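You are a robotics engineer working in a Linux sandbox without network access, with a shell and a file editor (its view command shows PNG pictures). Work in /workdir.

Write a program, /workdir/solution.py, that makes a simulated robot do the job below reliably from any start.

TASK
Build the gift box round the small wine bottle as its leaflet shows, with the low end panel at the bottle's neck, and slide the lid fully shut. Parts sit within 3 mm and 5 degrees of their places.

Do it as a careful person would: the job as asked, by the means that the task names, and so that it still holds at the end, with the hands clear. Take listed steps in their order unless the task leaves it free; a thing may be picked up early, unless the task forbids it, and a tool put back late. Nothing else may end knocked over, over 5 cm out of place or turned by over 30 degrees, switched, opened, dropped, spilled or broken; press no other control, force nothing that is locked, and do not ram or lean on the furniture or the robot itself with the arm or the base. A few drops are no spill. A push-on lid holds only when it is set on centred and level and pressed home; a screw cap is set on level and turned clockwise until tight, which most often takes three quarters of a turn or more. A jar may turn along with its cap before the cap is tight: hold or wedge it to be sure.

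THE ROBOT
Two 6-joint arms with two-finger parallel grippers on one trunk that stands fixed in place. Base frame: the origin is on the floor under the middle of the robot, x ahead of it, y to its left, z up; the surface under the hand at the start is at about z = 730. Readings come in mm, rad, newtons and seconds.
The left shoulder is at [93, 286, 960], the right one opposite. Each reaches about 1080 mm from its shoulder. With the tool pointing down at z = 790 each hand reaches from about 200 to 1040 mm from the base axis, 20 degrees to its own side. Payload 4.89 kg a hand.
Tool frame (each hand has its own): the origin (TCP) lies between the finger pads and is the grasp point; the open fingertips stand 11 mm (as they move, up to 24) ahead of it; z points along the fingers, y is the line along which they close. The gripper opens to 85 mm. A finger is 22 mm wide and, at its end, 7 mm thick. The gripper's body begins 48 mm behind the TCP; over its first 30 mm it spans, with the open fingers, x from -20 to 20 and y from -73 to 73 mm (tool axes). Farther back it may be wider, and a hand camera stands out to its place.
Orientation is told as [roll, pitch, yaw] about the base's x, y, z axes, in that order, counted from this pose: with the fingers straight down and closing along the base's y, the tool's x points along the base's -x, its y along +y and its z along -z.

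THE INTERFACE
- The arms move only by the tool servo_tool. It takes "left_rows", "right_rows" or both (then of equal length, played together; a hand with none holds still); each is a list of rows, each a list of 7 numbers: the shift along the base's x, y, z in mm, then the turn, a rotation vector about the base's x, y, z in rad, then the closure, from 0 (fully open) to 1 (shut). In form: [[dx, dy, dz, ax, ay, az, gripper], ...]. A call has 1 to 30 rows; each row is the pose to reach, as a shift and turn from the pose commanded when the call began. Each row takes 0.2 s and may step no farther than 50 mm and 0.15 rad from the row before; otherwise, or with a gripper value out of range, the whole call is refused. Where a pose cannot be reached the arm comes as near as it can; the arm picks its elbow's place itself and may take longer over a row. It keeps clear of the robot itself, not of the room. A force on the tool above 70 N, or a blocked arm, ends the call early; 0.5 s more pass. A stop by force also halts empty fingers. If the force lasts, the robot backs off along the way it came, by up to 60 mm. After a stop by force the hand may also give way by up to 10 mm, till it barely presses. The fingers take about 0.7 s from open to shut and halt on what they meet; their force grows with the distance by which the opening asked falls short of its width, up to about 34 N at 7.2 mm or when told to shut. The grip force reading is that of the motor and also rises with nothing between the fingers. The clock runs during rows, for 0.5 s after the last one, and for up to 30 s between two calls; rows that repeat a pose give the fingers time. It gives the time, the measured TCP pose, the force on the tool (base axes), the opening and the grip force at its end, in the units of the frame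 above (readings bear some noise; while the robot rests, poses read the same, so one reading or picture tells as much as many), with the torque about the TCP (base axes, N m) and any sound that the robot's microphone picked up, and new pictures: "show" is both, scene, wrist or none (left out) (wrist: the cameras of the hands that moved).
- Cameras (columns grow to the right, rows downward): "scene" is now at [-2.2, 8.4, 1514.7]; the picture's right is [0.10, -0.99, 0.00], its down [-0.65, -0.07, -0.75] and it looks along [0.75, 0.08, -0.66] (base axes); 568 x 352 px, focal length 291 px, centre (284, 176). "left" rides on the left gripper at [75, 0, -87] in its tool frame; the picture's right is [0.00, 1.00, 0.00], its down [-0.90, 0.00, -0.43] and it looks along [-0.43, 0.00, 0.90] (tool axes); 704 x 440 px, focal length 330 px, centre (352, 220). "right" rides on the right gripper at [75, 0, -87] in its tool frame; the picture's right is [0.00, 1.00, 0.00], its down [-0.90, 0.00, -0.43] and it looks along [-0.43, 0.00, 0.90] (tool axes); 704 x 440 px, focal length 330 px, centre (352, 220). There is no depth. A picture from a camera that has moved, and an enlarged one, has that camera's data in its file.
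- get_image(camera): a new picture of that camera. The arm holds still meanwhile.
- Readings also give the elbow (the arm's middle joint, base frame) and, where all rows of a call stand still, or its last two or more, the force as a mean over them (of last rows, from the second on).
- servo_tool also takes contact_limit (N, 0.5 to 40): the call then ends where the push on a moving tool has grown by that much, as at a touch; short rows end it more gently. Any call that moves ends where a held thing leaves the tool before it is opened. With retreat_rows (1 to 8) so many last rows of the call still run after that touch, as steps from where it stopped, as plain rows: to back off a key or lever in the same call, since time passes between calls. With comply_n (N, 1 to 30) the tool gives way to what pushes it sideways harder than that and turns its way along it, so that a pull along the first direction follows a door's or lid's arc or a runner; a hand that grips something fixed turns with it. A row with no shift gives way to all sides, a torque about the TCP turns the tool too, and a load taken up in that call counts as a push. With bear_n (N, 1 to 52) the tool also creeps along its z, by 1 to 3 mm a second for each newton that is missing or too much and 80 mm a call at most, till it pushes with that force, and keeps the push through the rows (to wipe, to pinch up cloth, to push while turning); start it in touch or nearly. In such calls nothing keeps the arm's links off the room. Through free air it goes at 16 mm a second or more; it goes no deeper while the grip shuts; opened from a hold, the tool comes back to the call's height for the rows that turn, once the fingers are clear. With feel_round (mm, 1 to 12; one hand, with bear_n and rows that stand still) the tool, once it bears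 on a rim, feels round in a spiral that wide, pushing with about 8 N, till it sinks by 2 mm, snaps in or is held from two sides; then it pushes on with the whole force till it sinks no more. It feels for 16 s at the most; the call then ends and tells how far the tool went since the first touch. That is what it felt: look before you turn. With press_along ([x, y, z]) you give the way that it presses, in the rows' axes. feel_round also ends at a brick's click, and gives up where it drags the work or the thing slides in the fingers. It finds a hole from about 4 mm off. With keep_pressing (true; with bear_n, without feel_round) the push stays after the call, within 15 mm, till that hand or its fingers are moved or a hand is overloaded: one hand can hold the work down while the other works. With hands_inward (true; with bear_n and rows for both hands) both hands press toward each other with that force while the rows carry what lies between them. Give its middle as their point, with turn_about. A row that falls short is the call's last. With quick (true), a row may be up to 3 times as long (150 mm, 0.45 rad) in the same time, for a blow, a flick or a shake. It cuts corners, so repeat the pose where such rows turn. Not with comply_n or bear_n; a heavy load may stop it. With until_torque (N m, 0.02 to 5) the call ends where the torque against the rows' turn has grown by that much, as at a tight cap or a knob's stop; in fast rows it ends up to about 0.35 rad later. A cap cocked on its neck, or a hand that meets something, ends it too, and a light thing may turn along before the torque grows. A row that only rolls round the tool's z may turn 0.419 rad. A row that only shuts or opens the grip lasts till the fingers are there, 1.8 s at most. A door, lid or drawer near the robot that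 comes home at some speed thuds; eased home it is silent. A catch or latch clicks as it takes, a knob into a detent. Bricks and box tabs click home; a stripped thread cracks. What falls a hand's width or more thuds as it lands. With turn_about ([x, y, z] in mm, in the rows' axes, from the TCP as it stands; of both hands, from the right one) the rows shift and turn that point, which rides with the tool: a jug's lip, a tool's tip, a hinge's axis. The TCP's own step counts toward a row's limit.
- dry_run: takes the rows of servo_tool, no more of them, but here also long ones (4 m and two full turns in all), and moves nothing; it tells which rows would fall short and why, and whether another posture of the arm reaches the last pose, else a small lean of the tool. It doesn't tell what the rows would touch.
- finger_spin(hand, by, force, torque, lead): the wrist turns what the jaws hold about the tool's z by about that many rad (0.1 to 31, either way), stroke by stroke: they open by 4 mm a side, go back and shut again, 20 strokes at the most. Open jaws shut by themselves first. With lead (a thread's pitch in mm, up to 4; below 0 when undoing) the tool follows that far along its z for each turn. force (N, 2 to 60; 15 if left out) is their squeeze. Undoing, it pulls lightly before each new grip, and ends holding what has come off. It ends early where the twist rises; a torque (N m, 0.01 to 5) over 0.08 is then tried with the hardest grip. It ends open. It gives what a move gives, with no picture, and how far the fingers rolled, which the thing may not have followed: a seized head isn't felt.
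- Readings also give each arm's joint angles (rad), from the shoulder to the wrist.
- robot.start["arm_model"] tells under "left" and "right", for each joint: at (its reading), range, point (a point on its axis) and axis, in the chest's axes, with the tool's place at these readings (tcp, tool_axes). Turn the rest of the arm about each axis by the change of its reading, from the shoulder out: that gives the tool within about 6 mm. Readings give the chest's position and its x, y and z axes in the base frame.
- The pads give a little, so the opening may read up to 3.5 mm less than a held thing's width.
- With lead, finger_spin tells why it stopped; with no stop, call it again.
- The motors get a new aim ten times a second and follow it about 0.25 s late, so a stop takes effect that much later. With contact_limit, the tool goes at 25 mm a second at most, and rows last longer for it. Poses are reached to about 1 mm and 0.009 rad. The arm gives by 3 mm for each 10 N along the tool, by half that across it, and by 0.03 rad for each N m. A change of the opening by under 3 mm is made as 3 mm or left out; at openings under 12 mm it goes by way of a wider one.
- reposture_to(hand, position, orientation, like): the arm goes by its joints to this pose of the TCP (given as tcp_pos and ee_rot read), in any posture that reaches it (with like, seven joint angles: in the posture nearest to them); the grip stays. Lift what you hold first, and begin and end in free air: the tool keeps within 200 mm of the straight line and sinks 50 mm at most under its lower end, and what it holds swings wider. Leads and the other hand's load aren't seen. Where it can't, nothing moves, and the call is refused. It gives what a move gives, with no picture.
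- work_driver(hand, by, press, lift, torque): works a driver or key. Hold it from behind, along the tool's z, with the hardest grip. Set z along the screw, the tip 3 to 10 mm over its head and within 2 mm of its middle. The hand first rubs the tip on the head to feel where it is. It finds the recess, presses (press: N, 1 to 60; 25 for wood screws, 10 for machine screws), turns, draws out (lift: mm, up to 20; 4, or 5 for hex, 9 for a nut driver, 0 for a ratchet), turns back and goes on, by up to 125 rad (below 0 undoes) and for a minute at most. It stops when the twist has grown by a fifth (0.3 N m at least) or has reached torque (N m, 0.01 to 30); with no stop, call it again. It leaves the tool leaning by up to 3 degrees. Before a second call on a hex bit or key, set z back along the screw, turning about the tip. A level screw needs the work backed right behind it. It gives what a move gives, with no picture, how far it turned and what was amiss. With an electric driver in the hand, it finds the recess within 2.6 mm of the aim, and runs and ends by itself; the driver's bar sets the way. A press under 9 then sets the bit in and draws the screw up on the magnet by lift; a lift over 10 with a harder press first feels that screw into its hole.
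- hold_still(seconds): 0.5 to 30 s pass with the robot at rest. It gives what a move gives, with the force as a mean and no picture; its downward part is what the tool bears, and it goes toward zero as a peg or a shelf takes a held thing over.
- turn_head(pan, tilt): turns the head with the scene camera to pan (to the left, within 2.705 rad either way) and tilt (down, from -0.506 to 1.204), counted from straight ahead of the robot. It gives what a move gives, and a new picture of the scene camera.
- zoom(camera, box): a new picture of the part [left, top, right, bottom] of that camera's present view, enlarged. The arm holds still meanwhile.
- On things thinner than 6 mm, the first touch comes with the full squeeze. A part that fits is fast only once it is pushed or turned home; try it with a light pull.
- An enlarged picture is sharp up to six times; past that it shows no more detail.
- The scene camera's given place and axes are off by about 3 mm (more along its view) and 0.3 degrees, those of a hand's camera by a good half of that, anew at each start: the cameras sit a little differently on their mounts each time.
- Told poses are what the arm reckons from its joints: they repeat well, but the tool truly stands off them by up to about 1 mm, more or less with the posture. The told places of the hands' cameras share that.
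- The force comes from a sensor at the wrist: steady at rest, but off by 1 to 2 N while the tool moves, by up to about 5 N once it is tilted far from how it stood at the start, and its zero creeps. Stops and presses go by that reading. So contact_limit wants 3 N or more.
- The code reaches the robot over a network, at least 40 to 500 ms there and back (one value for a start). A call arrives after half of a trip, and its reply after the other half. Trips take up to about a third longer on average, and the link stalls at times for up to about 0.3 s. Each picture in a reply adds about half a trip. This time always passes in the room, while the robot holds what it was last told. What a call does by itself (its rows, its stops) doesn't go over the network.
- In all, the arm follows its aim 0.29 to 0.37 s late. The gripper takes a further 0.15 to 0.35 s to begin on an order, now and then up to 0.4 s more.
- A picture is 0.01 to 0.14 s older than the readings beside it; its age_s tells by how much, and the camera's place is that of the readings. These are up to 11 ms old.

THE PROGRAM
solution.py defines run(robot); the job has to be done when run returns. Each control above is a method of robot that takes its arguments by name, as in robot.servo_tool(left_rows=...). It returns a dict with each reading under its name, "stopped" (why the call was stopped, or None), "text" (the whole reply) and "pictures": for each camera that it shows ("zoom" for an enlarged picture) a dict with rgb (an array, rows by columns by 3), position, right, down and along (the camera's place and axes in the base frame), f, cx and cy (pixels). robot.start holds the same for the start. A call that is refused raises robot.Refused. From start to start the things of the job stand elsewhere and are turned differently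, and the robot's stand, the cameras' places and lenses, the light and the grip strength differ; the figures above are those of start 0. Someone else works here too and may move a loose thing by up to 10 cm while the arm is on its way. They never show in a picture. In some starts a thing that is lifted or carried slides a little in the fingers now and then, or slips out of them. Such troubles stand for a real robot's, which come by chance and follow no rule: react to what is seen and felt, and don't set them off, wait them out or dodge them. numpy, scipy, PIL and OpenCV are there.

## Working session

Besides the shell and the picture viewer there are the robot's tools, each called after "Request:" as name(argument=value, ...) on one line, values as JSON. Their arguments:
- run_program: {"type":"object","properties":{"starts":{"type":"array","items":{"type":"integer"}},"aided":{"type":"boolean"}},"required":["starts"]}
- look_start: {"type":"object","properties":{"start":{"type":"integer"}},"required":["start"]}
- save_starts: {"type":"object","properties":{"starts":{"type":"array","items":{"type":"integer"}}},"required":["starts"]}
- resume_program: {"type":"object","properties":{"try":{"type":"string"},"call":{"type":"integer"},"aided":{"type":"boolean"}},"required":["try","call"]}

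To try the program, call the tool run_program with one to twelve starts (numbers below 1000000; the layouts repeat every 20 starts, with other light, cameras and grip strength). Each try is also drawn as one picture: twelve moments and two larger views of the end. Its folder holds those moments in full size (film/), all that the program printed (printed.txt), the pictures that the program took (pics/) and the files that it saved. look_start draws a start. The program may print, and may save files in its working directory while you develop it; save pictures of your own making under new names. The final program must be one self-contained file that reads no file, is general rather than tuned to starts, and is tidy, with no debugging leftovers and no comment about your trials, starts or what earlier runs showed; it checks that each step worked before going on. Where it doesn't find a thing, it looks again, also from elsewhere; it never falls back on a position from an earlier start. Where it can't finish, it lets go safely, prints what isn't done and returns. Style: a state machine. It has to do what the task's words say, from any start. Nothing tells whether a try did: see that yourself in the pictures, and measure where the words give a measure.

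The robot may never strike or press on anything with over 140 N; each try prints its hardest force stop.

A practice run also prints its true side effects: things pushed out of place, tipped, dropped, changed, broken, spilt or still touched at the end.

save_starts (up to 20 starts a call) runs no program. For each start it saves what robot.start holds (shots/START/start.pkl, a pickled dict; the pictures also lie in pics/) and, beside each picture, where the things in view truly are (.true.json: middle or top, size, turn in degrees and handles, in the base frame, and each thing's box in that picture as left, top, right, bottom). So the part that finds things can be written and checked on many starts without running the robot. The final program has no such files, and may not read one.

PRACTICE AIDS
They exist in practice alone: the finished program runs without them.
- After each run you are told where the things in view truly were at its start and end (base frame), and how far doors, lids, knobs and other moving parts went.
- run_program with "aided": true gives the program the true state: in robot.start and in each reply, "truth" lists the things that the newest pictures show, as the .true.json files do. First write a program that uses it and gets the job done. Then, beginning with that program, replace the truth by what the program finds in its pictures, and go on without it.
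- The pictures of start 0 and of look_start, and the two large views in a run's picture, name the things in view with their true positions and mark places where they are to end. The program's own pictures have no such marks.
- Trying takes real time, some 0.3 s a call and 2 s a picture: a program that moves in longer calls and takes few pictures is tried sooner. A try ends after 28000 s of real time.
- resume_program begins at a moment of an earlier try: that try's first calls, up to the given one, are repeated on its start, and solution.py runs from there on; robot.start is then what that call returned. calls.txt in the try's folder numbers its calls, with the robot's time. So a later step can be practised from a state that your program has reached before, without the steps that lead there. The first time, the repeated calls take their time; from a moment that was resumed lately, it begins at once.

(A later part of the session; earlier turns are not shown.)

```bash
cd /workdir; cat > solution.py <<'E'
import numpy as np, os
from scipy.spatial.transform import Rotation as Rot
R0=np.diag([-1.,1,-1])
def run(robot):
    print(os.getcwd(), os.listdir('.'))
    st=dict(robot.start)
    print(dir(robot))
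    cmd={h:[np.array(st[h+'_tcp_pos']),Rot.from_euler('xyz',st[h+'_ee_rot'])] for h in ('left','right')}
    def go(h,p,rpy=(0,0,0),g=0,show='none'):
        p=np.array(p,float);R=Rot.from_euler('xyz',rpy)
        d=p-cmd[h][0];rv=(R*cmd[h][1].inv()).as_rotvec()
        n=int(max(np.linalg.norm(d)/40,np.linalg.norm(rv)/0.12))+1
        rows=[[*(d*k/n),*(rv*k/n),g] for k in range(1,n+1)]
        rows+=[rows[-1]]*2
        r=robot.servo_tool(**{h+'_rows':[[float(x) for x in r] for r in rows]},show=show)
        cmd[h]=[p,R];print(r['text']);return r
    go('left',[500,520,1050])
    go('right',[500,-400,1050])
    robot.get_image(camera='scene')
    robot.zoom(camera='scene',box=[195,85,295,170])
    go('left',[760,345,1000],(0,-0.7,0),show='wrist')
    robot.zoom(camera='left',box=[150,100,550,440])
    go('left',[800,345,930],(0,-0.7,0),show='wrist')
    go('left',[700,420,930],(0,0,0),show='wrist')
    go('left',[700,120,900],(0,0,0),show='wrist')
    go('left',[500,520,1050])
    go('right',[620,-170,900],show='wrist')
E
```

```text
(no output)
```

Request:
run_program(starts=[1], aided=true)

```text
start 1: the program ran to its end; ended at 23 s after 11 calls; force stops 0; side effects: none; picture: runs/003_start1/film.png
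truly, at the start (base frame, mm): grooved walnut corner post middle [605.0, -95.0, 790.0], turned 0.0 degrees; grooved walnut corner post middle [605.0, -145.0, 790.0], turned -90.0 degrees; grooved walnut corner post middle [605.0, -195.0, 790.0], turned -90.0 degrees; grooved walnut corner post middle [605.0, -245.0, 790.0], turned -180.0 degrees; railed side panel middle [736.0, 420.0, 785.0], turned -90.0 degrees; railed side panel middle [791.0, 420.0, 785.0], turned -90.0 degrees; tall end panel middle [675.0, 356.0, 785.0], turned -90.0 degrees; low end panel middle [675.0, 484.0, 779.0], turned -90.0 degrees; bottle neck cradle middle [620.0, 356.0, 766.0], turned -90.0 degrees; bottle foot cradle middle [548.0, 511.0, 744.0], turned 97.0 degrees; small wine bottle middle [808.0, -300.0, 840.0], turned 78.0 degrees; small sliding lid middle [715.0, -166.0, 769.0], turned -90.0 degrees; teal kit board middle [720.0, 120.0, 748.0], turned -90.0 degrees; gift box leaflet middle [989.0, 345.0, 863.0], turned -90.0 degrees; mortised gift box floor middle [735.0, 120.0, 749.0], turned -90.0 degrees; ice pail leaflet middle [989.0, -105.0, 863.0], turned -90.0 degrees
truly, at the end (base frame, mm): grooved walnut corner post middle [605.0, -95.0, 790.0], turned 0.0 degrees; grooved walnut corner post middle [605.0, -145.0, 790.0], turned -90.0 degrees; grooved walnut corner post middle [605.0, -195.0, 790.0], turned -90.0 degrees; grooved walnut corner post middle [605.0, -245.0, 790.0], turned -180.0 degrees; railed side panel middle [736.0, 420.0, 785.0], turned -90.0 degrees; railed side panel middle [791.0, 420.0, 785.0], turned -90.0 degrees; tall end panel middle [675.0, 356.0, 785.0], turned -90.0 degrees; low end panel middle [675.0, 484.0, 779.0], turned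 -90.0 degrees; bottle neck cradle middle [620.0, 356.0, 766.0], turned -90.0 degrees; bottle foot cradle middle [548.0, 511.0, 744.0], turned 97.0 degrees; small wine bottle middle [808.0, -300.0, 840.0], turned 78.0 degrees; small sliding lid middle [715.0, -166.0, 769.0], turned -90.0 degrees; mortised gift box floor middle [735.0, 120.0, 749.0], turned -90.0 degrees; ice pail leaflet middle [989.0, -105.0, 863.0], turned -90.0 degrees; teal kit board middle [720.0, 120.0, 748.0], turned -90.0 degrees
ft_force: [-0.2, 0.1, 0.0]
left_mean force: [0.18, -0.69, -0.09]
left_wrist_torque: [-0.01, -0.01, -0.01]
left_opening: 85.3
left_finger_force: 0.1
left_joint angles: [0.248, 0.6, 0.0, 1.414, 2.012, 1.571, 0.246]
left_elbow: [290.8, 354.0, 1311.0]
right_tcp_pos: [500.3, -400.3, 1050.1]
right_ee_rot: [0.0, 0.002, 0.0]
right_ft_force: [-0.1, 0.4, 0.1]
right_mean force: [0.1, 0.39, 0.09]
right_wrist_torque: [-0.06, -0.01, -0.01]
right_opening: 85.3
right_finger_force: 0.2
right_joint angles: [-0.264, -0.145, 0.0, 1.943, 1.796, 1.571, -0.264]
right_elbow: [2.2, -397.1, 1381.0]
left joints allow a turn about the tool's z of: [3.316, -2.793]
chest position: [-0.1, 0.1, 959.8]
chest axes: [[1.0, -0.0001, 0.0], [0.0001, 1.0, 0.0], [0.0, 0.0, 1.0]]
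head pan, tilt: [0.122, 0.771]
t: 20.2
left_tcp_pos: [499.7, 519.9, 1050.0]
left_ee_rot: [0.0, 0.0, -0.002]
left_ft_force: [0.3, -0.2, 0.0]
left_mean force: [-0.28, 0.08, -0.17]
left_wrist_torque: [0.04, 0.04, 0.0]
left_opening: 85.3
left_finger_force: 0.1
left_joint angles: [-0.525, -0.12, 0.0, 1.922, 1.803, 1.573, -0.525]
left_elbow: [19.1, 388.0, 1382.0]
right_tcp_pos: [500.3, -400.2, 1050.1]
right_ee_rot: [0.0, 0.002, 0.0]
right_ft_force: [0.3, 0.2, 0.2]
right_mean force: [0.26, 0.25, 0.22]
right_wrist_torque: [-0.04, 0.03, -0.01]
right_opening: 85.3
right_finger_force: 0.0
right_joint angles: [-0.264, -0.145, 0.0, 1.943, 1.796, 1.571, -0.264]
right_elbow: [2.2, -397.1, 1381.0]
left joints allow a turn about the tool's z of: [2.443, -3.491]
chest position: [-0.1, 0.1, 959.8]
chest axes: [[1.0, 0.0, 0.0], [0.0, 1.0, 0.0], [0.0, 0.0, 1.0]]
head pan, tilt: [0.122, 0.771]
t: 23.1
left_tcp_pos: [499.8, 519.9, 1050.0]
left_ee_rot: [0.0, 0.0, -0.002]
left_ft_force: [0.0, -0.5, -0.3]
left_mean force: [0.06, -0.48, -0.29]
left_wrist_torque: [0.07, 0.02, 0.02]
left_opening: 85.3
left_finger_force: 0.1
left_joint angles: [-0.524, -0.12, 0.0, 1.922, 1.803, 1.573, -0.525]
left_elbow: [19.9, 389.1, 1381.9]
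right_tcp_pos: [619.9, -169.6, 899.8]
right_ee_rot: [-0.002, 0.002, 0.0]
right_ft_force: [-0.4, -0.2, 0.9]
right_mean force: [0.43, 0.51, 0.26]
right_wrist_torque: [0.03, -0.09, 0.0]
right_opening: 85.3
right_finger_force: 0.1
right_joint angles: [0.201, 0.405, 0.0, 1.728, 2.131, 1.571, 0.199]
right_elbow: [223.0, -379.9, 1351.0]
right joints allow a turn about the tool's z of: [2.793, -3.142]
chest position: [-0.1, 0.1, 959.8]
chest axes: [[1.0, 0.0001, 0.0], [-0.0001, 1.0, 0.0], [0.0, 0.0, 1.0]]
head pan, tilt: [0.122, 0.771]
```

```bash
cd /workdir; ls -R runs/003_start1; head -8 runs/003_start1/printed.txt | cut -c1-1500; cat runs/003_start1/calls.txt | cut -c1-200
```

```text
runs/003_start1:
calls.txt
film
film.png
pics
printed.txt
solution.py

runs/003_start1/film:
00_0s.png
01_5s.png
02_5s.png
03_6s.png
04_6s.png
05_11s.png
06_11s.png
07_16s.png
08_16s.png
09_23s.png
10_23s.png
11_23s.png

runs/003_start1/pics:
000_left.json
000_left.png
000_right.json
000_right.png
000_scene.json
000_scene.png
004_scene.json
004_scene.png
005_zoom.json
005_zoom.png
006_left.json
006_left.png
007_zoom.json
007_zoom.png
008_left.json
008_left.png
010_left.json
010_left.png
011_left.json
011_left.png
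014_right.json
014_right.png
/workdir/runs/003_start1 ['.link', 'solution.py', 'printed.txt', 'pics']
['Refused', '__class__', '__delattr__', '__dict__', '__dir__', '__doc__', '__eq__', '__firstlineno__', '__format__', '__ge__', '__getattr__', '__getattribute__', '__getstate__', '__gt__', '__hash__', '__init__', '__init_subclass__', '__le__', '__lt__', '__module__', '__ne__', '__new__', '__reduce__', '__reduce_ex__', '__repr__', '__setattr__', '__sizeof__', '__static_attributes__', '__str__', '__subclasshook__', '__weakref__', '_answer', '_n', 'start']
t: 2.4
left_tcp_pos: [499.7, 520.5, 1050.2]
left_ee_rot: [0.0, 0.0, 0.0]
left_ft_force: [0.1, -0.5, 0.0]
left_mean force: [-0.67, 0.13, -0.15]
left_wrist_torque: [0.08, 0.0, -0.01]
1 2.4 s servo_tool
2 5.5 s servo_tool
3 5.6 s get_image
4 5.9 s zoom
5 8.8 s servo_tool
6 9.1 s zoom
7 11.0 s servo_tool
8 13.6 s servo_tool
9 16.5 s servo_tool
10 20.2 s servo_tool
11 23.1 s servo_tool
```

View /workdir/runs/003_start1/film.png

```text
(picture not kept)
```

View /workdir/runs/003_start1/pics/005_zoom.png

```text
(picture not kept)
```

View /workdir/runs/003_start1/pics/006_left.png

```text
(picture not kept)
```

View /workdir/runs/003_start1/pics/010_left.png

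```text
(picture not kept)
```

View /workdir/runs/003_start1/pics/011_left.png

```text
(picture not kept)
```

```bash
cd /workdir; mkdir -p dev; cat > dev/ex.py <<'E'
import numpy as np, os
from scipy.spatial.transform import Rotation as Rot
import cv2
class X:
    def __init__(s,robot):
        s.r=robot;st=robot.start
        s.cmd={h:[np.array(st[h+'_tcp_pos']),Rot.from_euler('xyz',st[h+'_ee_rot'])] for h in ('left','right')}
        s.g={'left':0,'right':0}
    def go(s,h,p,rpy=(0,0,0),g=None,show='none',**k):
        if g is not None: s.g[h]=g
        p=np.array(p,float);R=rpy if isinstance(rpy,Rot) else Rot.from_euler('xyz',rpy)
        d=p-s.cmd[h][0];rv=(R*s.cmd[h][1].inv()).as_rotvec()
        n=int(max(np.linalg.norm(d)/40,np.linalg.norm(rv)/0.14))+1
        rows=[[*(d*k/n),*(rv*k/n),s.g[h]] for k in range(1,n+1)]
        rows+=[rows[-1]]*2
        r=s.r.servo_tool(**{h+'_rows':[[float(x) for x in r] for r in rows]},show=show,**k)
        s.cmd[h]=[p,R];print(h,p,r[h+'_tcp_pos'],r[h+'_ee_rot'],r[h+'_ft_force'],r[h+'_opening'],r['stopped']);s.last=r;return r
    def zoomat(s,h,P,w,name=None):
        pic=s.r.get_image(camera=h)['pictures'][h] if not hasattr(s,'pic') or s.pic is None else s.pic
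        v=np.array(P)-pic['position'];z=v@pic['along']
        u=pic['cx']+pic['f']*(v@pic['right'])/z;vv=pic['cy']+pic['f']*(v@pic['down'])/z
        H,W=pic['rgb'].shape[:2];hh=w*H/W
        l=min(max(u-w/2,0),W-w);t=min(max(vv-hh/2,0),H-hh)
        r=s.r.zoom(camera=h,box=[int(l),int(t),int(l+w),int(t+hh)])
        return r
E
cat > solution.py <<'E'
import sys; sys.path.insert(0,'/workdir/dev')
from ex import *
def run(robot):
    x=X(robot)
    x.go('left',[500,520,1050])
    x.go('right',[500,-400,1050])
    x.go('left',[760,345,1040],(0,-0.4,0),show='wrist')
    r=x.go('left',[760,345,1000],(0,-1.0,0),show='wrist')
    for b in ([140,0,290,94],[280,0,430,94],[410,0,560,94],[140,80,290,174],[280,80,430,174],[410,80,560,174]):
        pass
    x.go('left',[780,345,960],(0,-1.0,0),show='wrist')
    r=robot.zoom(camera='left',box=[100,0,600,312])
    print(r['text']); print({k:v for k,v in r['pictures']['zoom'].items() if k!='rgb'}, r['pictures']['zoom']['rgb'].shape)
E
```

```text
(no output)
```

Request:
run_program(starts=[1], aided=true)

```text
start 1: the program ran to its end; ended at 13 s after 6 calls; force stops 0; side effects: none; picture: runs/004_start1/film.png
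truly, at the start (base frame, mm): grooved walnut corner post middle [605.0, -95.0, 790.0], turned 0.0 degrees; grooved walnut corner post middle [605.0, -145.0, 790.0], turned -90.0 degrees; grooved walnut corner post middle [605.0, -195.0, 790.0], turned -90.0 degrees; grooved walnut corner post middle [605.0, -245.0, 790.0], turned -180.0 degrees; railed side panel middle [736.0, 420.0, 785.0], turned -90.0 degrees; railed side panel middle [791.0, 420.0, 785.0], turned -90.0 degrees; tall end panel middle [675.0, 356.0, 785.0], turned -90.0 degrees; low end panel middle [675.0, 484.0, 779.0], turned -90.0 degrees; bottle neck cradle middle [620.0, 356.0, 766.0], turned -90.0 degrees; bottle foot cradle middle [548.0, 511.0, 744.0], turned 97.0 degrees; small wine bottle middle [808.0, -300.0, 840.0], turned 78.0 degrees; small sliding lid middle [715.0, -166.0, 769.0], turned -90.0 degrees; teal kit board middle [720.0, 120.0, 748.0], turned -90.0 degrees; gift box leaflet middle [989.0, 345.0, 863.0], turned -90.0 degrees; mortised gift box floor middle [735.0, 120.0, 749.0], turned -90.0 degrees; ice pail leaflet middle [989.0, -105.0, 863.0], turned -90.0 degrees
truly, at the end (base frame, mm): grooved walnut corner post middle [605.0, -95.0, 790.0], turned 0.0 degrees; grooved walnut corner post middle [605.0, -145.0, 790.0], turned -90.0 degrees; grooved walnut corner post middle [605.0, -195.0, 790.0], turned -90.0 degrees; grooved walnut corner post middle [605.0, -245.0, 790.0], turned -180.0 degrees; railed side panel middle [736.0, 420.0, 785.0], turned -90.0 degrees; railed side panel middle [791.0, 420.0, 785.0], turned -90.0 degrees; tall end panel middle [675.0, 356.0, 785.0], turned -90.0 degrees; bottle neck cradle middle [620.0, 356.0, 766.0],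 turned -90.0 degrees; bottle foot cradle middle [548.0, 511.0, 744.0], turned 97.0 degrees; small wine bottle middle [808.0, -300.0, 840.0], turned 78.0 degrees; small sliding lid middle [715.0, -166.0, 769.0], turned -90.0 degrees; gift box leaflet middle [989.0, 345.0, 863.0], turned -90.0 degrees; teal kit board middle [720.0, 120.0, 748.0], turned -90.0 degrees; mortised gift box floor middle [735.0, 120.0, 749.0], turned -90.0 degrees
left [ 500.  520. 1050.] [500.1, 520.2, 1050.2] [0.0, 0.0, 0.0] [0.3, -0.6, -0.3] 85.3 None
right [ 500. -400. 1050.] [499.9, -399.8, 1050.2] [0.0, 0.002, 0.0] [0.0, 0.3, 0.2] 85.3 None
left [ 760.  345. 1040.] [760.1, 345.1, 1039.5] [0.0, -0.4, -0.002] [-0.3, 1.1, 0.3] 85.3 None
left [ 760.  345. 1000.] [759.6, 345.3, 999.9] [0.002, -1.0, -0.003] [0.0, 2.3, 1.5] 85.3 None
left [780. 345. 960.] [780.2, 345.1, 959.6] [0.002, -1.0, -0.003] [-0.3, 2.4, 1.5] 85.3 None
1.41 times; it has an f, cx and cy of its own
{'position': array([666.8, 345.3, 943.5]), 'right': array([2.5e-03, 1.0e+00, 5.0e-04]), 'down': array([ 1.262e-01, -8.000e-04,  9.920e-01]), 'along': array([ 0.992 , -0.0025, -0.1262]), 'f': 464.3, 'cx': 354.8, 'cy': 309.8, 'age_s': 0.049} (440, 704, 3)
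```

```bash
cd /workdir; ls runs/004_start1/pics
```

```text
000_left.json
000_left.png
000_right.json
000_right.png
000_scene.json
000_scene.png
004_left.json
004_left.png
005_left.json
005_left.png
007_left.json
007_left.png
008_zoom.json
008_zoom.png
```

View /workdir/runs/004_start1/pics/005_left.png

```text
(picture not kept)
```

```bash
cd /workdir; cat > solution.py <<'E'
import sys; sys.path.insert(0,'/workdir/dev')
from ex import *
def run(robot):
    x=X(robot)
    def z(name,h,box,rot=True):
        r=robot.zoom(camera=h,box=box); im=r['pictures']['zoom']['rgb'][:,:,::-1]
        cv2.imwrite(name+'.png',im[::-1,::-1] if rot else im)
    def za(name,h,P,w):
        r=x.zoomat(h,P,w); im=r['pictures']['zoom']['rgb'][:,:,::-1]
        cv2.imwrite(name+'.png',im[::-1,::-1])
    x.go('left',[500,520,1050])
    x.go('right',[500,-400,1050])
    x.go('left',[760,345,1000],(0,-1.0,0),show='wrist')
    z('s1','left',[400,165,550,259]);z('s2','left',[275,165,425,259]);z('s3','left',[150,165,300,259])
    z('s4','left',[405,80,565,180]);z('s5','left',[270,80,430,180]);z('s6','left',[135,80,295,180])
    x.go('left',[760,345,1000],(0,-0.7,0),show='wrist')
    z('s7','left',[405,70,555,164]);z('s8','left',[275,70,425,164]);z('s9','left',[150,70,300,164])
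    # parts
    x.pic=x.go('left',[560,420,880],(0,-0.5,0),show='wrist')['pictures']['left']
    za('neck','left',[620,356,775],170); za('tall','left',[675,356,790],260); za('low','left',[675,484,790],260)
    x.pic=x.go('left',[700,250,900],(0,-0.3,np.pi/2),show='wrist')['pictures']['left']
    za('side_end','left',[760,330,800],260); za('tall_end','left',[675,330,800],200)
    x.pic=x.go('left',[560,511,860],(0,-0.3,0),show='wrist')['pictures']['left']
    x.pic=x.go('left',[548,470,840],(0,-0.3,np.pi/2),show='wrist')['pictures']['left']
    za('foot','left',[548,511,745],300)
    x.go('left',[548,470,1000],(0,0,0))
    x.pic=x.go('right',[600,-170,950],(0,0.43,0),show='wrist')['pictures']['right']
    x.pic=x.go('right',[620,-170,920],(0,0,0),show='wrist')['pictures']['right']
    za('posts12','right',[605,-120,820],200);za('posts34','right',[605,-220,820],200)
    x.go('right',[500,-170,950],(0,0,0))
    x.pic=x.go('right',[540,-170,880],(0,-0.7,0),show='wrist')['pictures']['right']
    x.go('right',[600,-300,1000],(0,0,0))
    x.pic=x.go('right',[690,-380,850],(0,-0.6,np.pi/2),show='wrist')['pictures']['right']
E
```

```text
(no output)
```

Request:
run_program(starts=[1])

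```text
start 1: the program ran to its end; ended at 48 s after 32 calls; force stops 0; side effects: none; picture: runs/005_start1/film.png
truly, at the start (base frame, mm): grooved walnut corner post middle [605.0, -95.0, 790.0], turned 0.0 degrees; grooved walnut corner post middle [605.0, -145.0, 790.0], turned -90.0 degrees; grooved walnut corner post middle [605.0, -195.0, 790.0], turned -90.0 degrees; grooved walnut corner post middle [605.0, -245.0, 790.0], turned -180.0 degrees; railed side panel middle [736.0, 420.0, 785.0], turned -90.0 degrees; railed side panel middle [791.0, 420.0, 785.0], turned -90.0 degrees; tall end panel middle [675.0, 356.0, 785.0], turned -90.0 degrees; low end panel middle [675.0, 484.0, 779.0], turned -90.0 degrees; bottle neck cradle middle [620.0, 356.0, 766.0], turned -90.0 degrees; bottle foot cradle middle [548.0, 511.0, 744.0], turned 97.0 degrees; small wine bottle middle [808.0, -300.0, 840.0], turned 78.0 degrees; small sliding lid middle [715.0, -166.0, 769.0], turned -90.0 degrees; teal kit board middle [720.0, 120.0, 748.0], turned -90.0 degrees; gift box leaflet middle [989.0, 345.0, 863.0], turned -90.0 degrees; mortised gift box floor middle [735.0, 120.0, 749.0], turned -90.0 degrees; ice pail leaflet middle [989.0, -105.0, 863.0], turned -90.0 degrees
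truly, at the end (base frame, mm): grooved walnut corner post middle [605.0, -95.0, 790.0], turned 0.0 degrees; grooved walnut corner post middle [605.0, -145.0, 790.0], turned -90.0 degrees; grooved walnut corner post middle [605.0, -195.0, 790.0], turned -90.0 degrees; grooved walnut corner post middle [605.0, -245.0, 790.0], turned -180.0 degrees; railed side panel middle [736.0, 420.0, 785.0], turned -90.0 degrees; railed side panel middle [791.0, 420.0, 785.0], turned -90.0 degrees; tall end panel middle [675.0, 356.0, 785.0], turned -90.0 degrees; low end panel middle [675.0, 484.0, 779.0], turned -90.0 degrees; bottle neck cradle middle [620.0, 356.0, 766.0], turned -90.0 degrees; bottle foot cradle middle [548.0, 511.0, 744.0], turned 97.0 degrees; small wine bottle middle [808.0, -300.0, 840.0], turned 78.0 degrees; small sliding lid middle [715.0, -166.0, 769.0], turned -90.0 degrees; ice pail leaflet middle [989.0, -105.0, 863.0], turned -90.0 degrees; teal kit board middle [720.0, 120.0, 748.0], turned -90.0 degrees
left [ 500.  520. 1050.] [500.3, 519.9, 1049.8] [0.0, 0.0, 0.0] [0.1, -0.8, -0.3] 85.3 None
right [ 500. -400. 1050.] [499.8, -399.8, 1050.1] [0.0, 0.002, 0.0] [-0.1, 0.4, 0.4] 85.3 None
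left [ 760.  345. 1000.] [760.1, 345.2, 1000.0] [0.002, -0.998, 0.0] [-0.5, 2.5, 1.3] 85.3 None
left [ 760.  345. 1000.] [759.7, 345.1, 1000.3] [-0.002, -0.7, 0.003] [-0.2, 1.7, 1.0] 85.3 None
left [560. 420. 880.] [560.2, 419.9, 880.3] [-0.002, -0.503, 0.0] [0.0, 1.0, 0.8] 85.3 None
left [700. 250. 900.] [699.6, 250.6, 900.1] [0.0, -0.3, 1.569] [-0.8, 0.4, -0.3] 85.3 None
left [560. 511. 860.] [560.0, 510.7, 860.1] [-0.002, -0.302, 0.002] [-0.5, 0.1, 0.6] 85.3 None
left [548. 470. 840.] [547.4, 470.7, 839.8] [-0.003, -0.3, 1.573] [-0.9, 0.0, 0.1] 85.3 None
left [ 548.  470. 1000.] [547.5, 470.4, 999.8] [-0.002, -0.002, -0.004] [0.0, -0.2, -0.1] 85.3 None
right [ 600. -170.  950.] [600.3, -169.4, 950.1] [0.0, 0.426, 0.002] [-0.2, 0.0, 0.9] 85.3 None
right [ 620. -170.  920.] [620.2, -169.9, 920.4] [0.002, 0.0, 0.004] [-0.4, -0.2, 0.4] 85.3 None
right [ 500. -170.  950.] [500.1, -169.8, 950.1] [0.002, 0.0, 0.004] [0.4, -0.3, 0.2] 85.3 None
right [ 540. -170.  880.] [540.2, -169.7, 880.1] [0.005, -0.698, 0.0] [-0.2, 0.0, 1.6] 85.3 None
right [ 600. -300. 1000.] [600.4, -299.7, 1000.3] [0.002, 0.002, 0.0] [-0.4, 0.2, 0.6] 85.3 None
right [ 690. -380.  850.] [690.4, -379.3, 849.9] [0.0, -0.604, 1.569] [-2.3, -1.0, 2.9] 85.3 None
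```

```bash
cd /workdir; cat > dev/mont.py <<'E'
import sys,cv2,numpy as np
# mont.py out cols scale files...
out=sys.argv[1];c=int(sys.argv[2]);s=float(sys.argv[3])
ims=[cv2.imread(f) for f in sys.argv[4:]]
W=int(max(i.shape[1] for i in ims)*s);H=int(max(i.shape[0] for i in ims)*s)
r=(len(ims)+c-1)//c
M=np.zeros((r*H,c*W,3),np.uint8)
for k,(im,f) in enumerate(zip(ims,sys.argv[4:])):
    im=cv2.resize(im,None,fx=s,fy=s,interpolation=cv2.INTER_AREA)[:H,:W].copy()
    cv2.putText(im,'/'.join(f.split('/')[-3:])[-34:],(3,12),0,0.4,(0,255,255),1)
    M[k//c*H:k//c*H+im.shape[0],k%c*W:k%c*W+im.shape[1]]=im
cv2.imwrite(out,M)
E
cd runs/005_start1; python3 ../../dev/mont.py /tmp/a.png 3 0.8 s?.png; python3 ../../dev/mont.py /tmp/b.png 2 1 neck.png tall.png low.png foot.png;  python3 ../../dev/mont.py /tmp/c.png 2 1 side_end.png tall_end.png posts12.png posts34.png; ls pics | grep png | grep -v zoom
```

```text
000_left.png
000_right.png
000_scene.png
004_left.png
011_left.png
016_left.png
020_left.png
024_left.png
025_left.png
029_right.png
031_right.png
035_right.png
038_right.png
```

View /tmp/a.png

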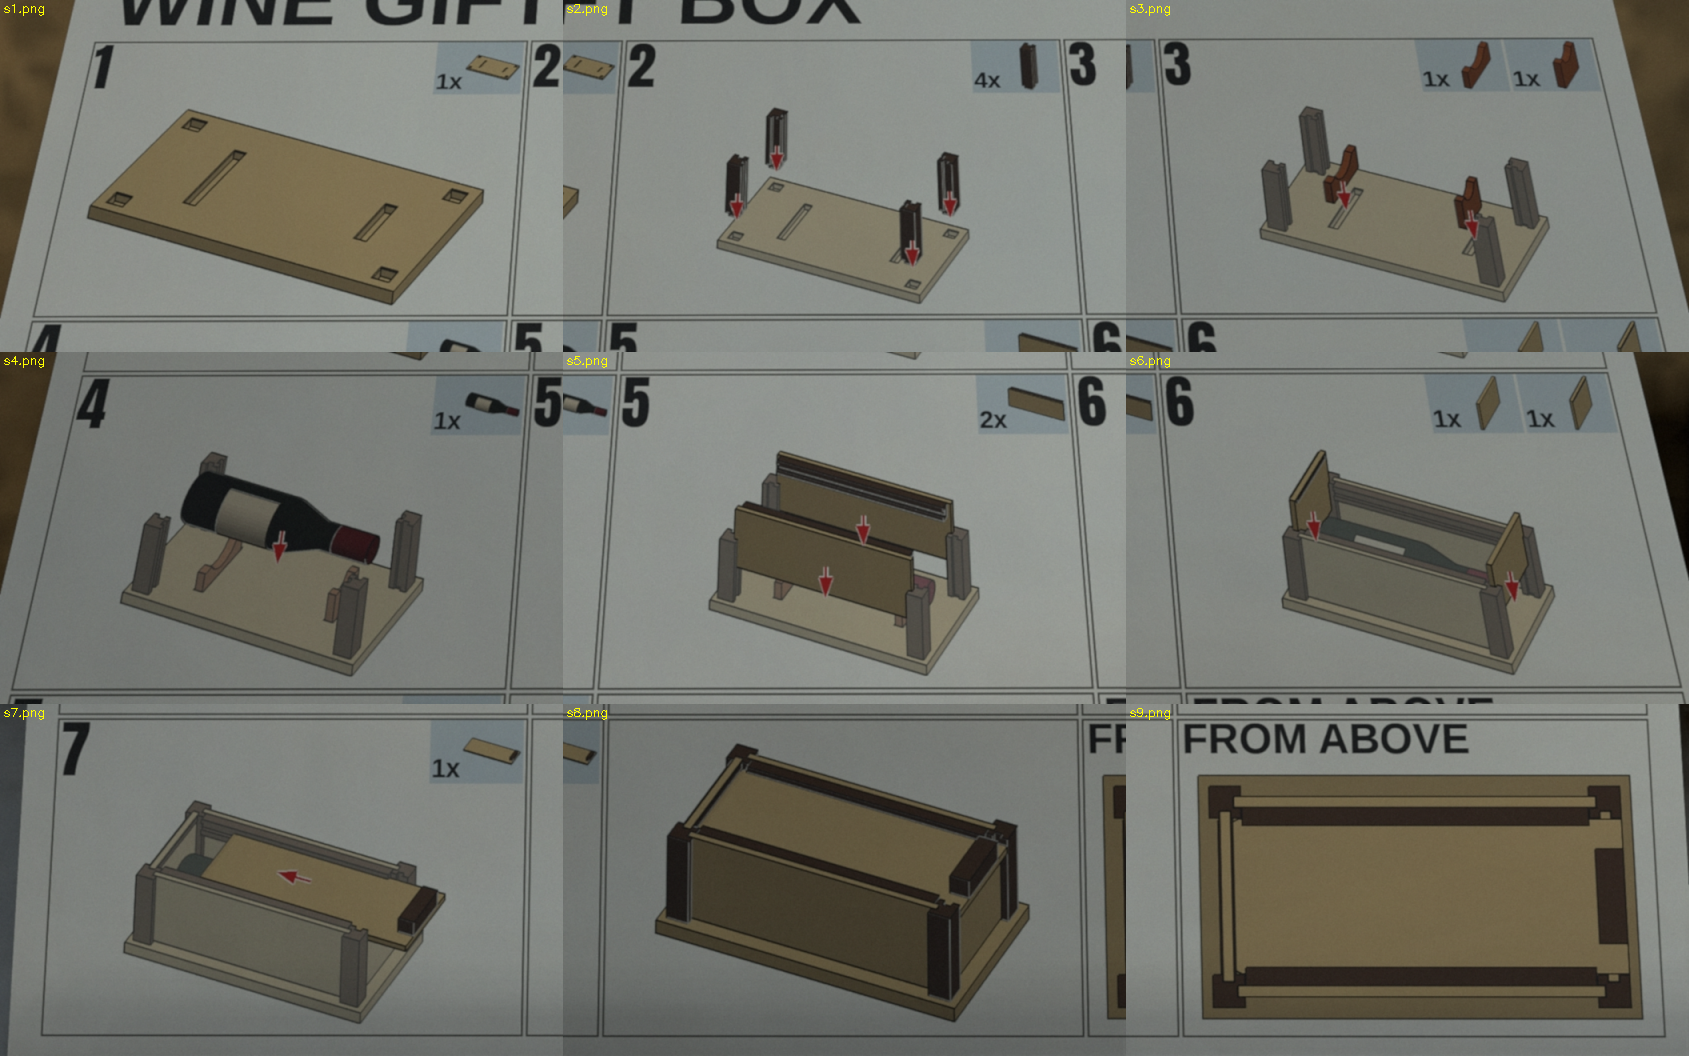

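View /tmp/b.png

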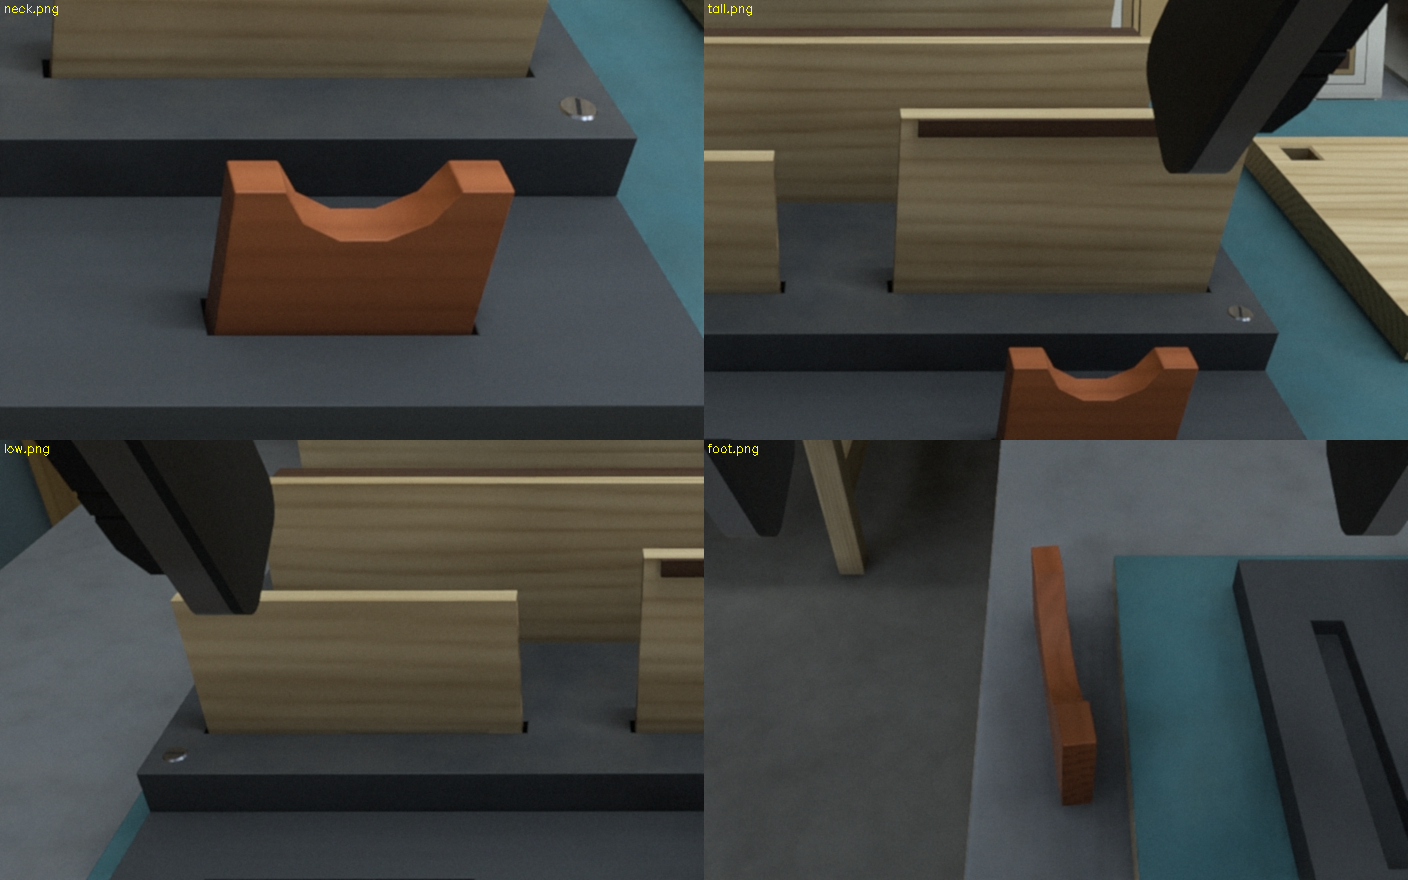

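View /tmp/c.png

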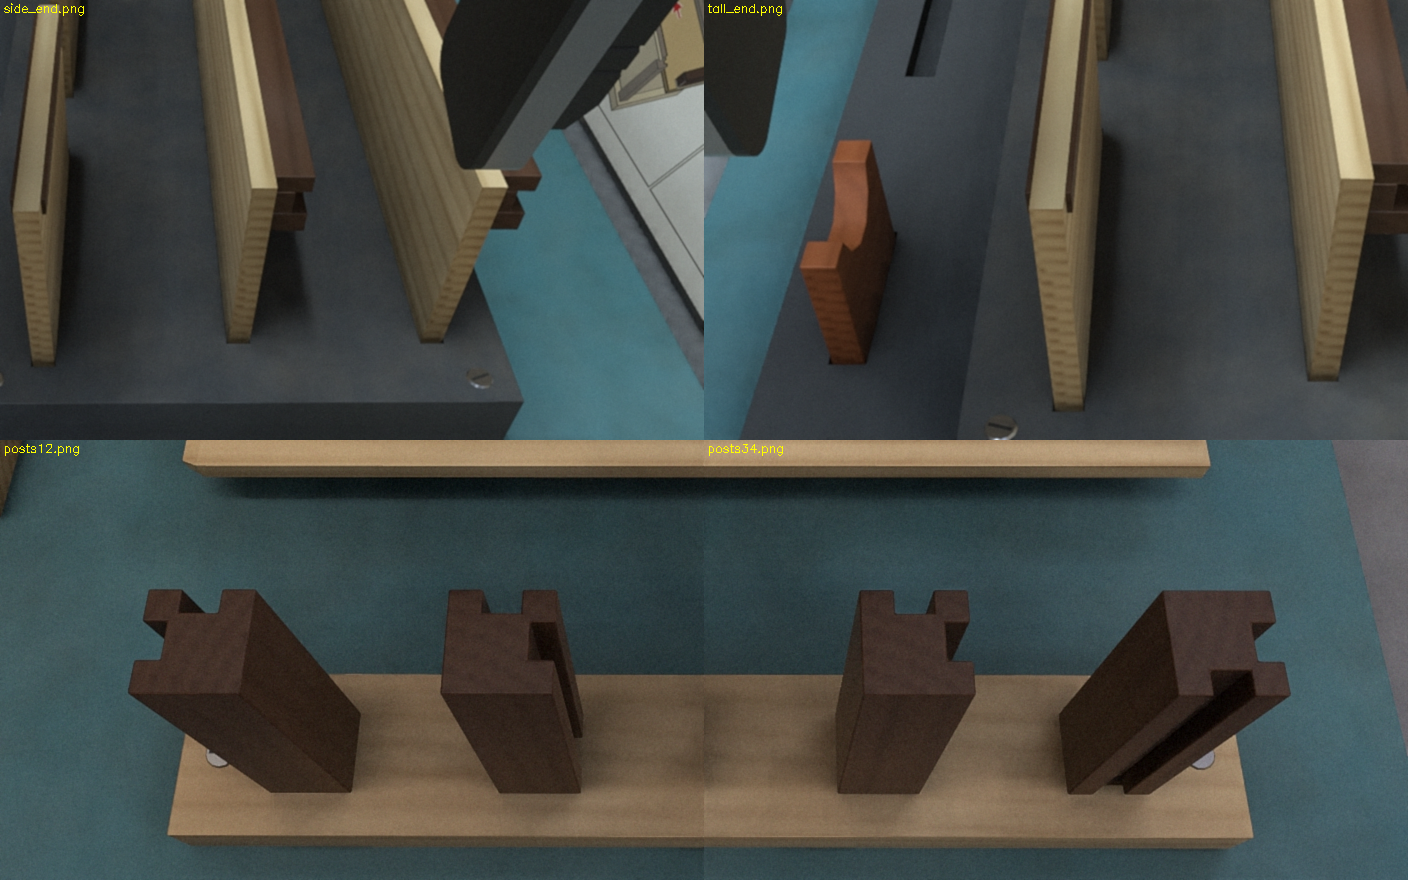

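```bash
cd /workdir/runs/005_start1/pics; python3 ../../../dev/mont.py /tmp/a.png 2 1 016_left.png 024_left.png 029_right.png 031_right.png 035_right.png 038_right.png
```

```text
(no output)
```

View /tmp/a.png

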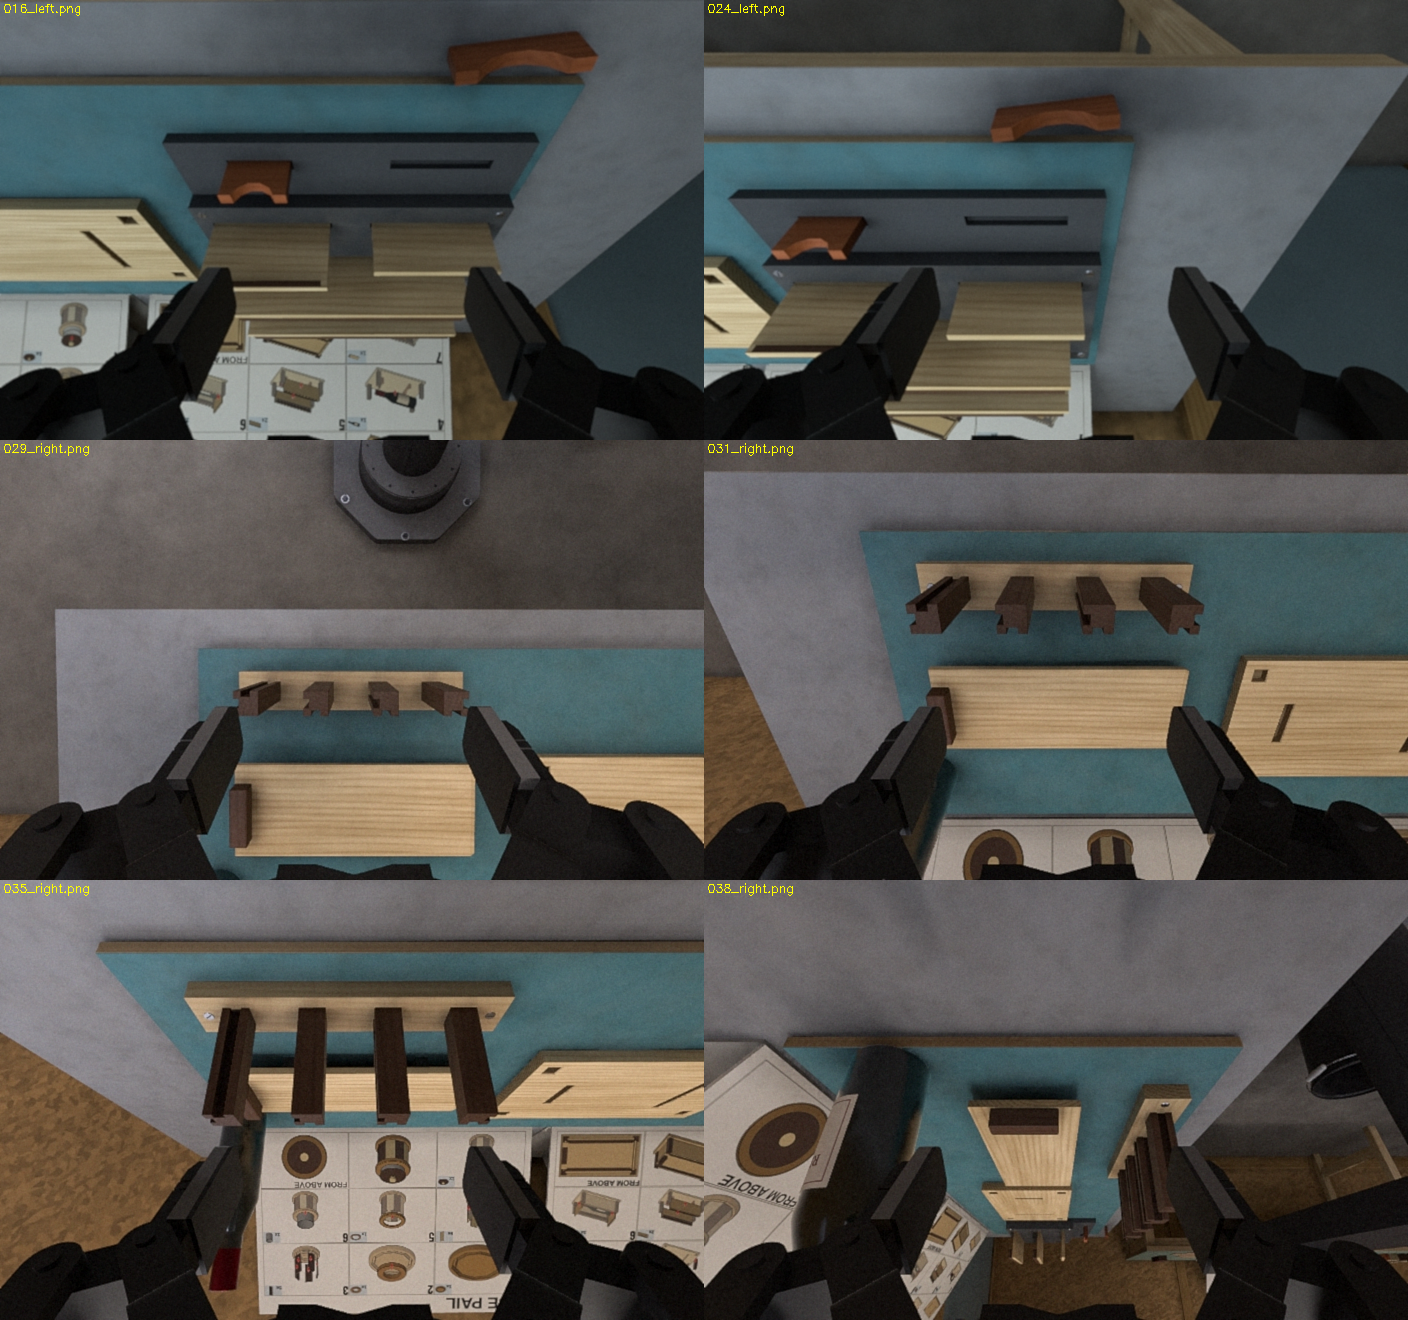

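View /workdir/runs/005_start1/s9.png

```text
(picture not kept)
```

```bash
cd /workdir; cat > solution.py <<'E'
import sys; sys.path.insert(0,'/workdir/dev')
from ex import *
def run(robot):
    x=X(robot)
    def za(name,h,P,w):
        r=x.zoomat(h,P,w); im=r['pictures']['zoom']['rgb'][:,:,::-1]
        cv2.imwrite(name+'.png',im[::-1,::-1])
    x.go('left',[500,520,1050])
    x.pic=x.go('right',[715,120,900],(0,0.2,0),show='wrist')['pictures']['right']
    za('floor','right',[735,120,756],420)
    x.pic=x.go('right',[683,12,800],(0,0,0),show='wrist')['pictures']['right']
    za('mort','right',[683,12,756],120)
    x.pic=x.go('right',[735,55,800],(0,0,0),show='wrist')['pictures']['right']
    za('slot1','right',[735,55,756],240)
    x.pic=x.go('right',[735,175,800],(0,0,0),show='wrist')['pictures']['right']
    za('slot2','right',[735,175,756],280)
    x.go('right',[605,-95,900],(0,0,0))
    x.pic=x.go('right',[605,-95,860],(0,0.3,0),show='wrist')['pictures']['right']
    za('ptop','right',[605,-95,832],150)
    x.go('right',[605,-95,860],(0,0,0))
    x.go('right',[605,-95,860],(0,0,0),g=0.55)
    x.go('right',[605,-95,822],(0,0,0))
    x.go('right',[605,-95,822],(0,0,0),g=1)
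    x.pic=x.go('right',[605,-95,822],(0,0,0),g=1,show='wrist')['pictures']['right']
    x.go('right',[605,-95,920],(0,0,0),g=1)
    x.pic=x.go('right',[683,12,900],(0,0,0),g=1,show='wrist')['pictures']['right']
    za('held','right',[683,12,840],200)
    x.go('right',[683,12,1000],(0,0,0))
    x.go('left',[600,300,1000],(0,0,-np.pi/2))
    x.pic=x.go('left',[683,150,960],(0,-1.1,-np.pi/2),show='wrist')['pictures']['left']
    za('heldside','left',[683,12,935],120)
    za('heldside2','left',[683,12,990],300)
    for t in x.last['truth']: print(t)
E
```

```text
(no output)
```

Request:
run_program(starts=[1], aided=true)

```text
start 1: the program ran to its end; ended at 39 s after 25 calls; force stops 0; side effects: gift post0 is still touched; picture: runs/006_start1/film.png
truly, at the start (base frame, mm): grooved walnut corner post middle [605.0, -95.0, 790.0], turned 0.0 degrees; grooved walnut corner post middle [605.0, -145.0, 790.0], turned -90.0 degrees; grooved walnut corner post middle [605.0, -195.0, 790.0], turned -90.0 degrees; grooved walnut corner post middle [605.0, -245.0, 790.0], turned -180.0 degrees; railed side panel middle [736.0, 420.0, 785.0], turned -90.0 degrees; railed side panel middle [791.0, 420.0, 785.0], turned -90.0 degrees; tall end panel middle [675.0, 356.0, 785.0], turned -90.0 degrees; low end panel middle [675.0, 484.0, 779.0], turned -90.0 degrees; bottle neck cradle middle [620.0, 356.0, 766.0], turned -90.0 degrees; bottle foot cradle middle [548.0, 511.0, 744.0], turned 97.0 degrees; small wine bottle middle [808.0, -300.0, 840.0], turned 78.0 degrees; small sliding lid middle [715.0, -166.0, 769.0], turned -90.0 degrees; teal kit board middle [720.0, 120.0, 748.0], turned -90.0 degrees; gift box leaflet middle [989.0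, 345.0, 863.0], turned -90.0 degrees; mortised gift box floor middle [735.0, 120.0, 749.0], turned -90.0 degrees; ice pail leaflet middle [989.0, -105.0, 863.0], turned -90.0 degrees
truly, at the end (base frame, mm): grooved walnut corner post middle [683.0, 12.0, 968.0], turned 0.0 degrees; grooved walnut corner post middle [605.0, -145.0, 790.0], turned -90.0 degrees; grooved walnut corner post middle [605.0, -195.0, 790.0], turned -90.0 degrees; grooved walnut corner post middle [605.0, -245.0, 790.0], turned -180.0 degrees; railed side panel middle [736.0, 420.0, 785.0], turned -90.0 degrees; railed side panel middle [791.0, 420.0, 785.0], turned -90.0 degrees; tall end panel middle [675.0, 356.0, 785.0], turned -90.0 degrees; low end panel middle [675.0, 484.0, 779.0], turned -90.0 degrees; bottle neck cradle middle [620.0, 356.0, 766.0], turned -90.0 degrees; bottle foot cradle middle [548.0, 511.0, 744.0], turned 97.0 degrees; small wine bottle middle [808.0, -300.0, 840.0], turned 78.0 degrees; small sliding lid middle [715.0, -166.0, 769.0], turned -90.0 degrees; mortised gift box floor middle [735.0, 120.0, 749.0], turned -90.0 degrees; teal kit board middle [720.0, 120.0, 748.0], turned -90.0 degrees; ice pail leaflet middle [989.0, -105.0, 863.0], turned -90.0 degrees; gift box leaflet middle [989.0, 345.0, 863.0], turned -90.0 degrees
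.2, 0.1, -0.2] 85.3 None
left [683. 150. 960.] [682.9, 150.2, 959.7] [-0.002, -1.1, -1.571] [2.9, 0.4, -0.5] 85.3 None
{'name': 'grooved walnut corner post', 'centre': [683.0, 12.0, 968.0], 'size': [18.0, 18.0, 83.0], 'yaw': 0.0, 'tilt': 0, 'foot_top_z': [926.0, 1010.0]}
{'name': 'grooved walnut corner post', 'centre': [605.0, -145.0, 790.0], 'size': [18.0, 18.0, 83.0], 'yaw': -90.0, 'tilt': 0, 'foot_top_z': [748.0, 832.0]}
{'name': 'grooved walnut corner post', 'centre': [605.0, -195.0, 790.0], 'size': [18.0, 18.0, 83.0], 'yaw': -90.0, 'tilt': 0, 'foot_top_z': [748.0, 832.0]}
{'name': 'grooved walnut corner post', 'centre': [605.0, -245.0, 790.0], 'size': [18.0, 18.0, 83.0], 'yaw': -180.0, 'tilt': 0, 'foot_top_z': [748.0, 832.0]}
{'name': 'railed side panel', 'centre': [736.0, 420.0, 785.0], 'size': [206.0, 16.0, 76.0], 'yaw': -90.0, 'tilt': 1, 'foot_top_z': [747.0, 823.0]}
{'name': 'railed side panel', 'centre': [791.0, 420.0, 785.0], 'size': [206.0, 16.0, 76.0], 'yaw': -90.0, 'tilt': 1, 'foot_top_z': [747.0, 823.0]}
{'name': 'tall end panel', 'centre': [675.0, 356.0, 785.0], 'size': [94.0, 8.0, 76.0], 'yaw': -90.0, 'tilt': 0, 'foot_top_z': [747.0, 823.0]}
{'name': 'low end panel', 'centre': [675.0, 484.0, 779.0], 'size': [94.0, 6.0, 64.0], 'yaw': -90.0, 'tilt': 0, 'foot_top_z': [747.0, 811.0]}
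{'name': 'bottle neck cradle', 'centre': [620.0, 356.0, 766.0], 'size': [44.0, 8.0, 37.0], 'yaw': -90.0, 'tilt': 0, 'foot_top_z': [747.0, 784.0]}
{'name': 'bottle foot cradle', 'centre': [548.0, 511.0, 744.0], 'size': [70.0, 8.0, 27.0], 'yaw': 97.0, 'tilt': 0, 'foot_top_z': [730.0, 757.0]}
{'name': 'small wine bottle', 'centre': [808.0, -300.0, 840.0], 'size': [52.0, 52.0, 196.0], 'yaw': 78.0, 'tilt': 0, 'foot_top_z': [742.0, 938.0]}
{'name': 'small sliding lid', 'centre': [715.0, -166.0, 769.0], 'size': [222.0, 85.0, 22.0], 'yaw': -90.0, 'tilt': 0, 'foot_top_z': [758.0, 780.0]}
{'name': 'mortised gift box floor', 'centre': [735.0, 120.0, 749.0], 'size': [246.0, 134.0, 14.0], 'yaw': -90.0, 'tilt': 0, 'foot_top_z': [742.0, 756.0]}
{'name': 'teal kit board', 'centre': [720.0, 120.0, 748.0], 'size': [880.0, 310.0, 37.0], 'yaw': -90.0, 'tilt': 0, 'foot_top_z': [730.0, 767.0]}
{'name': 'ice pail leaflet', 'centre': [989.0, -105.0, 863.0], 'size': [420.0, 193.0, 265.0], 'yaw': -90.0, 'tilt': 0, 'foot_top_z': [730.0, 995.0]}
{'name': 'gift box leaflet', 'centre': [989.0, 345.0, 863.0], 'size': [420.0, 193.0, 265.0], 'yaw': -90.0, 'tilt': 0, 'foot_top_z': [730.0, 995.0]}
```

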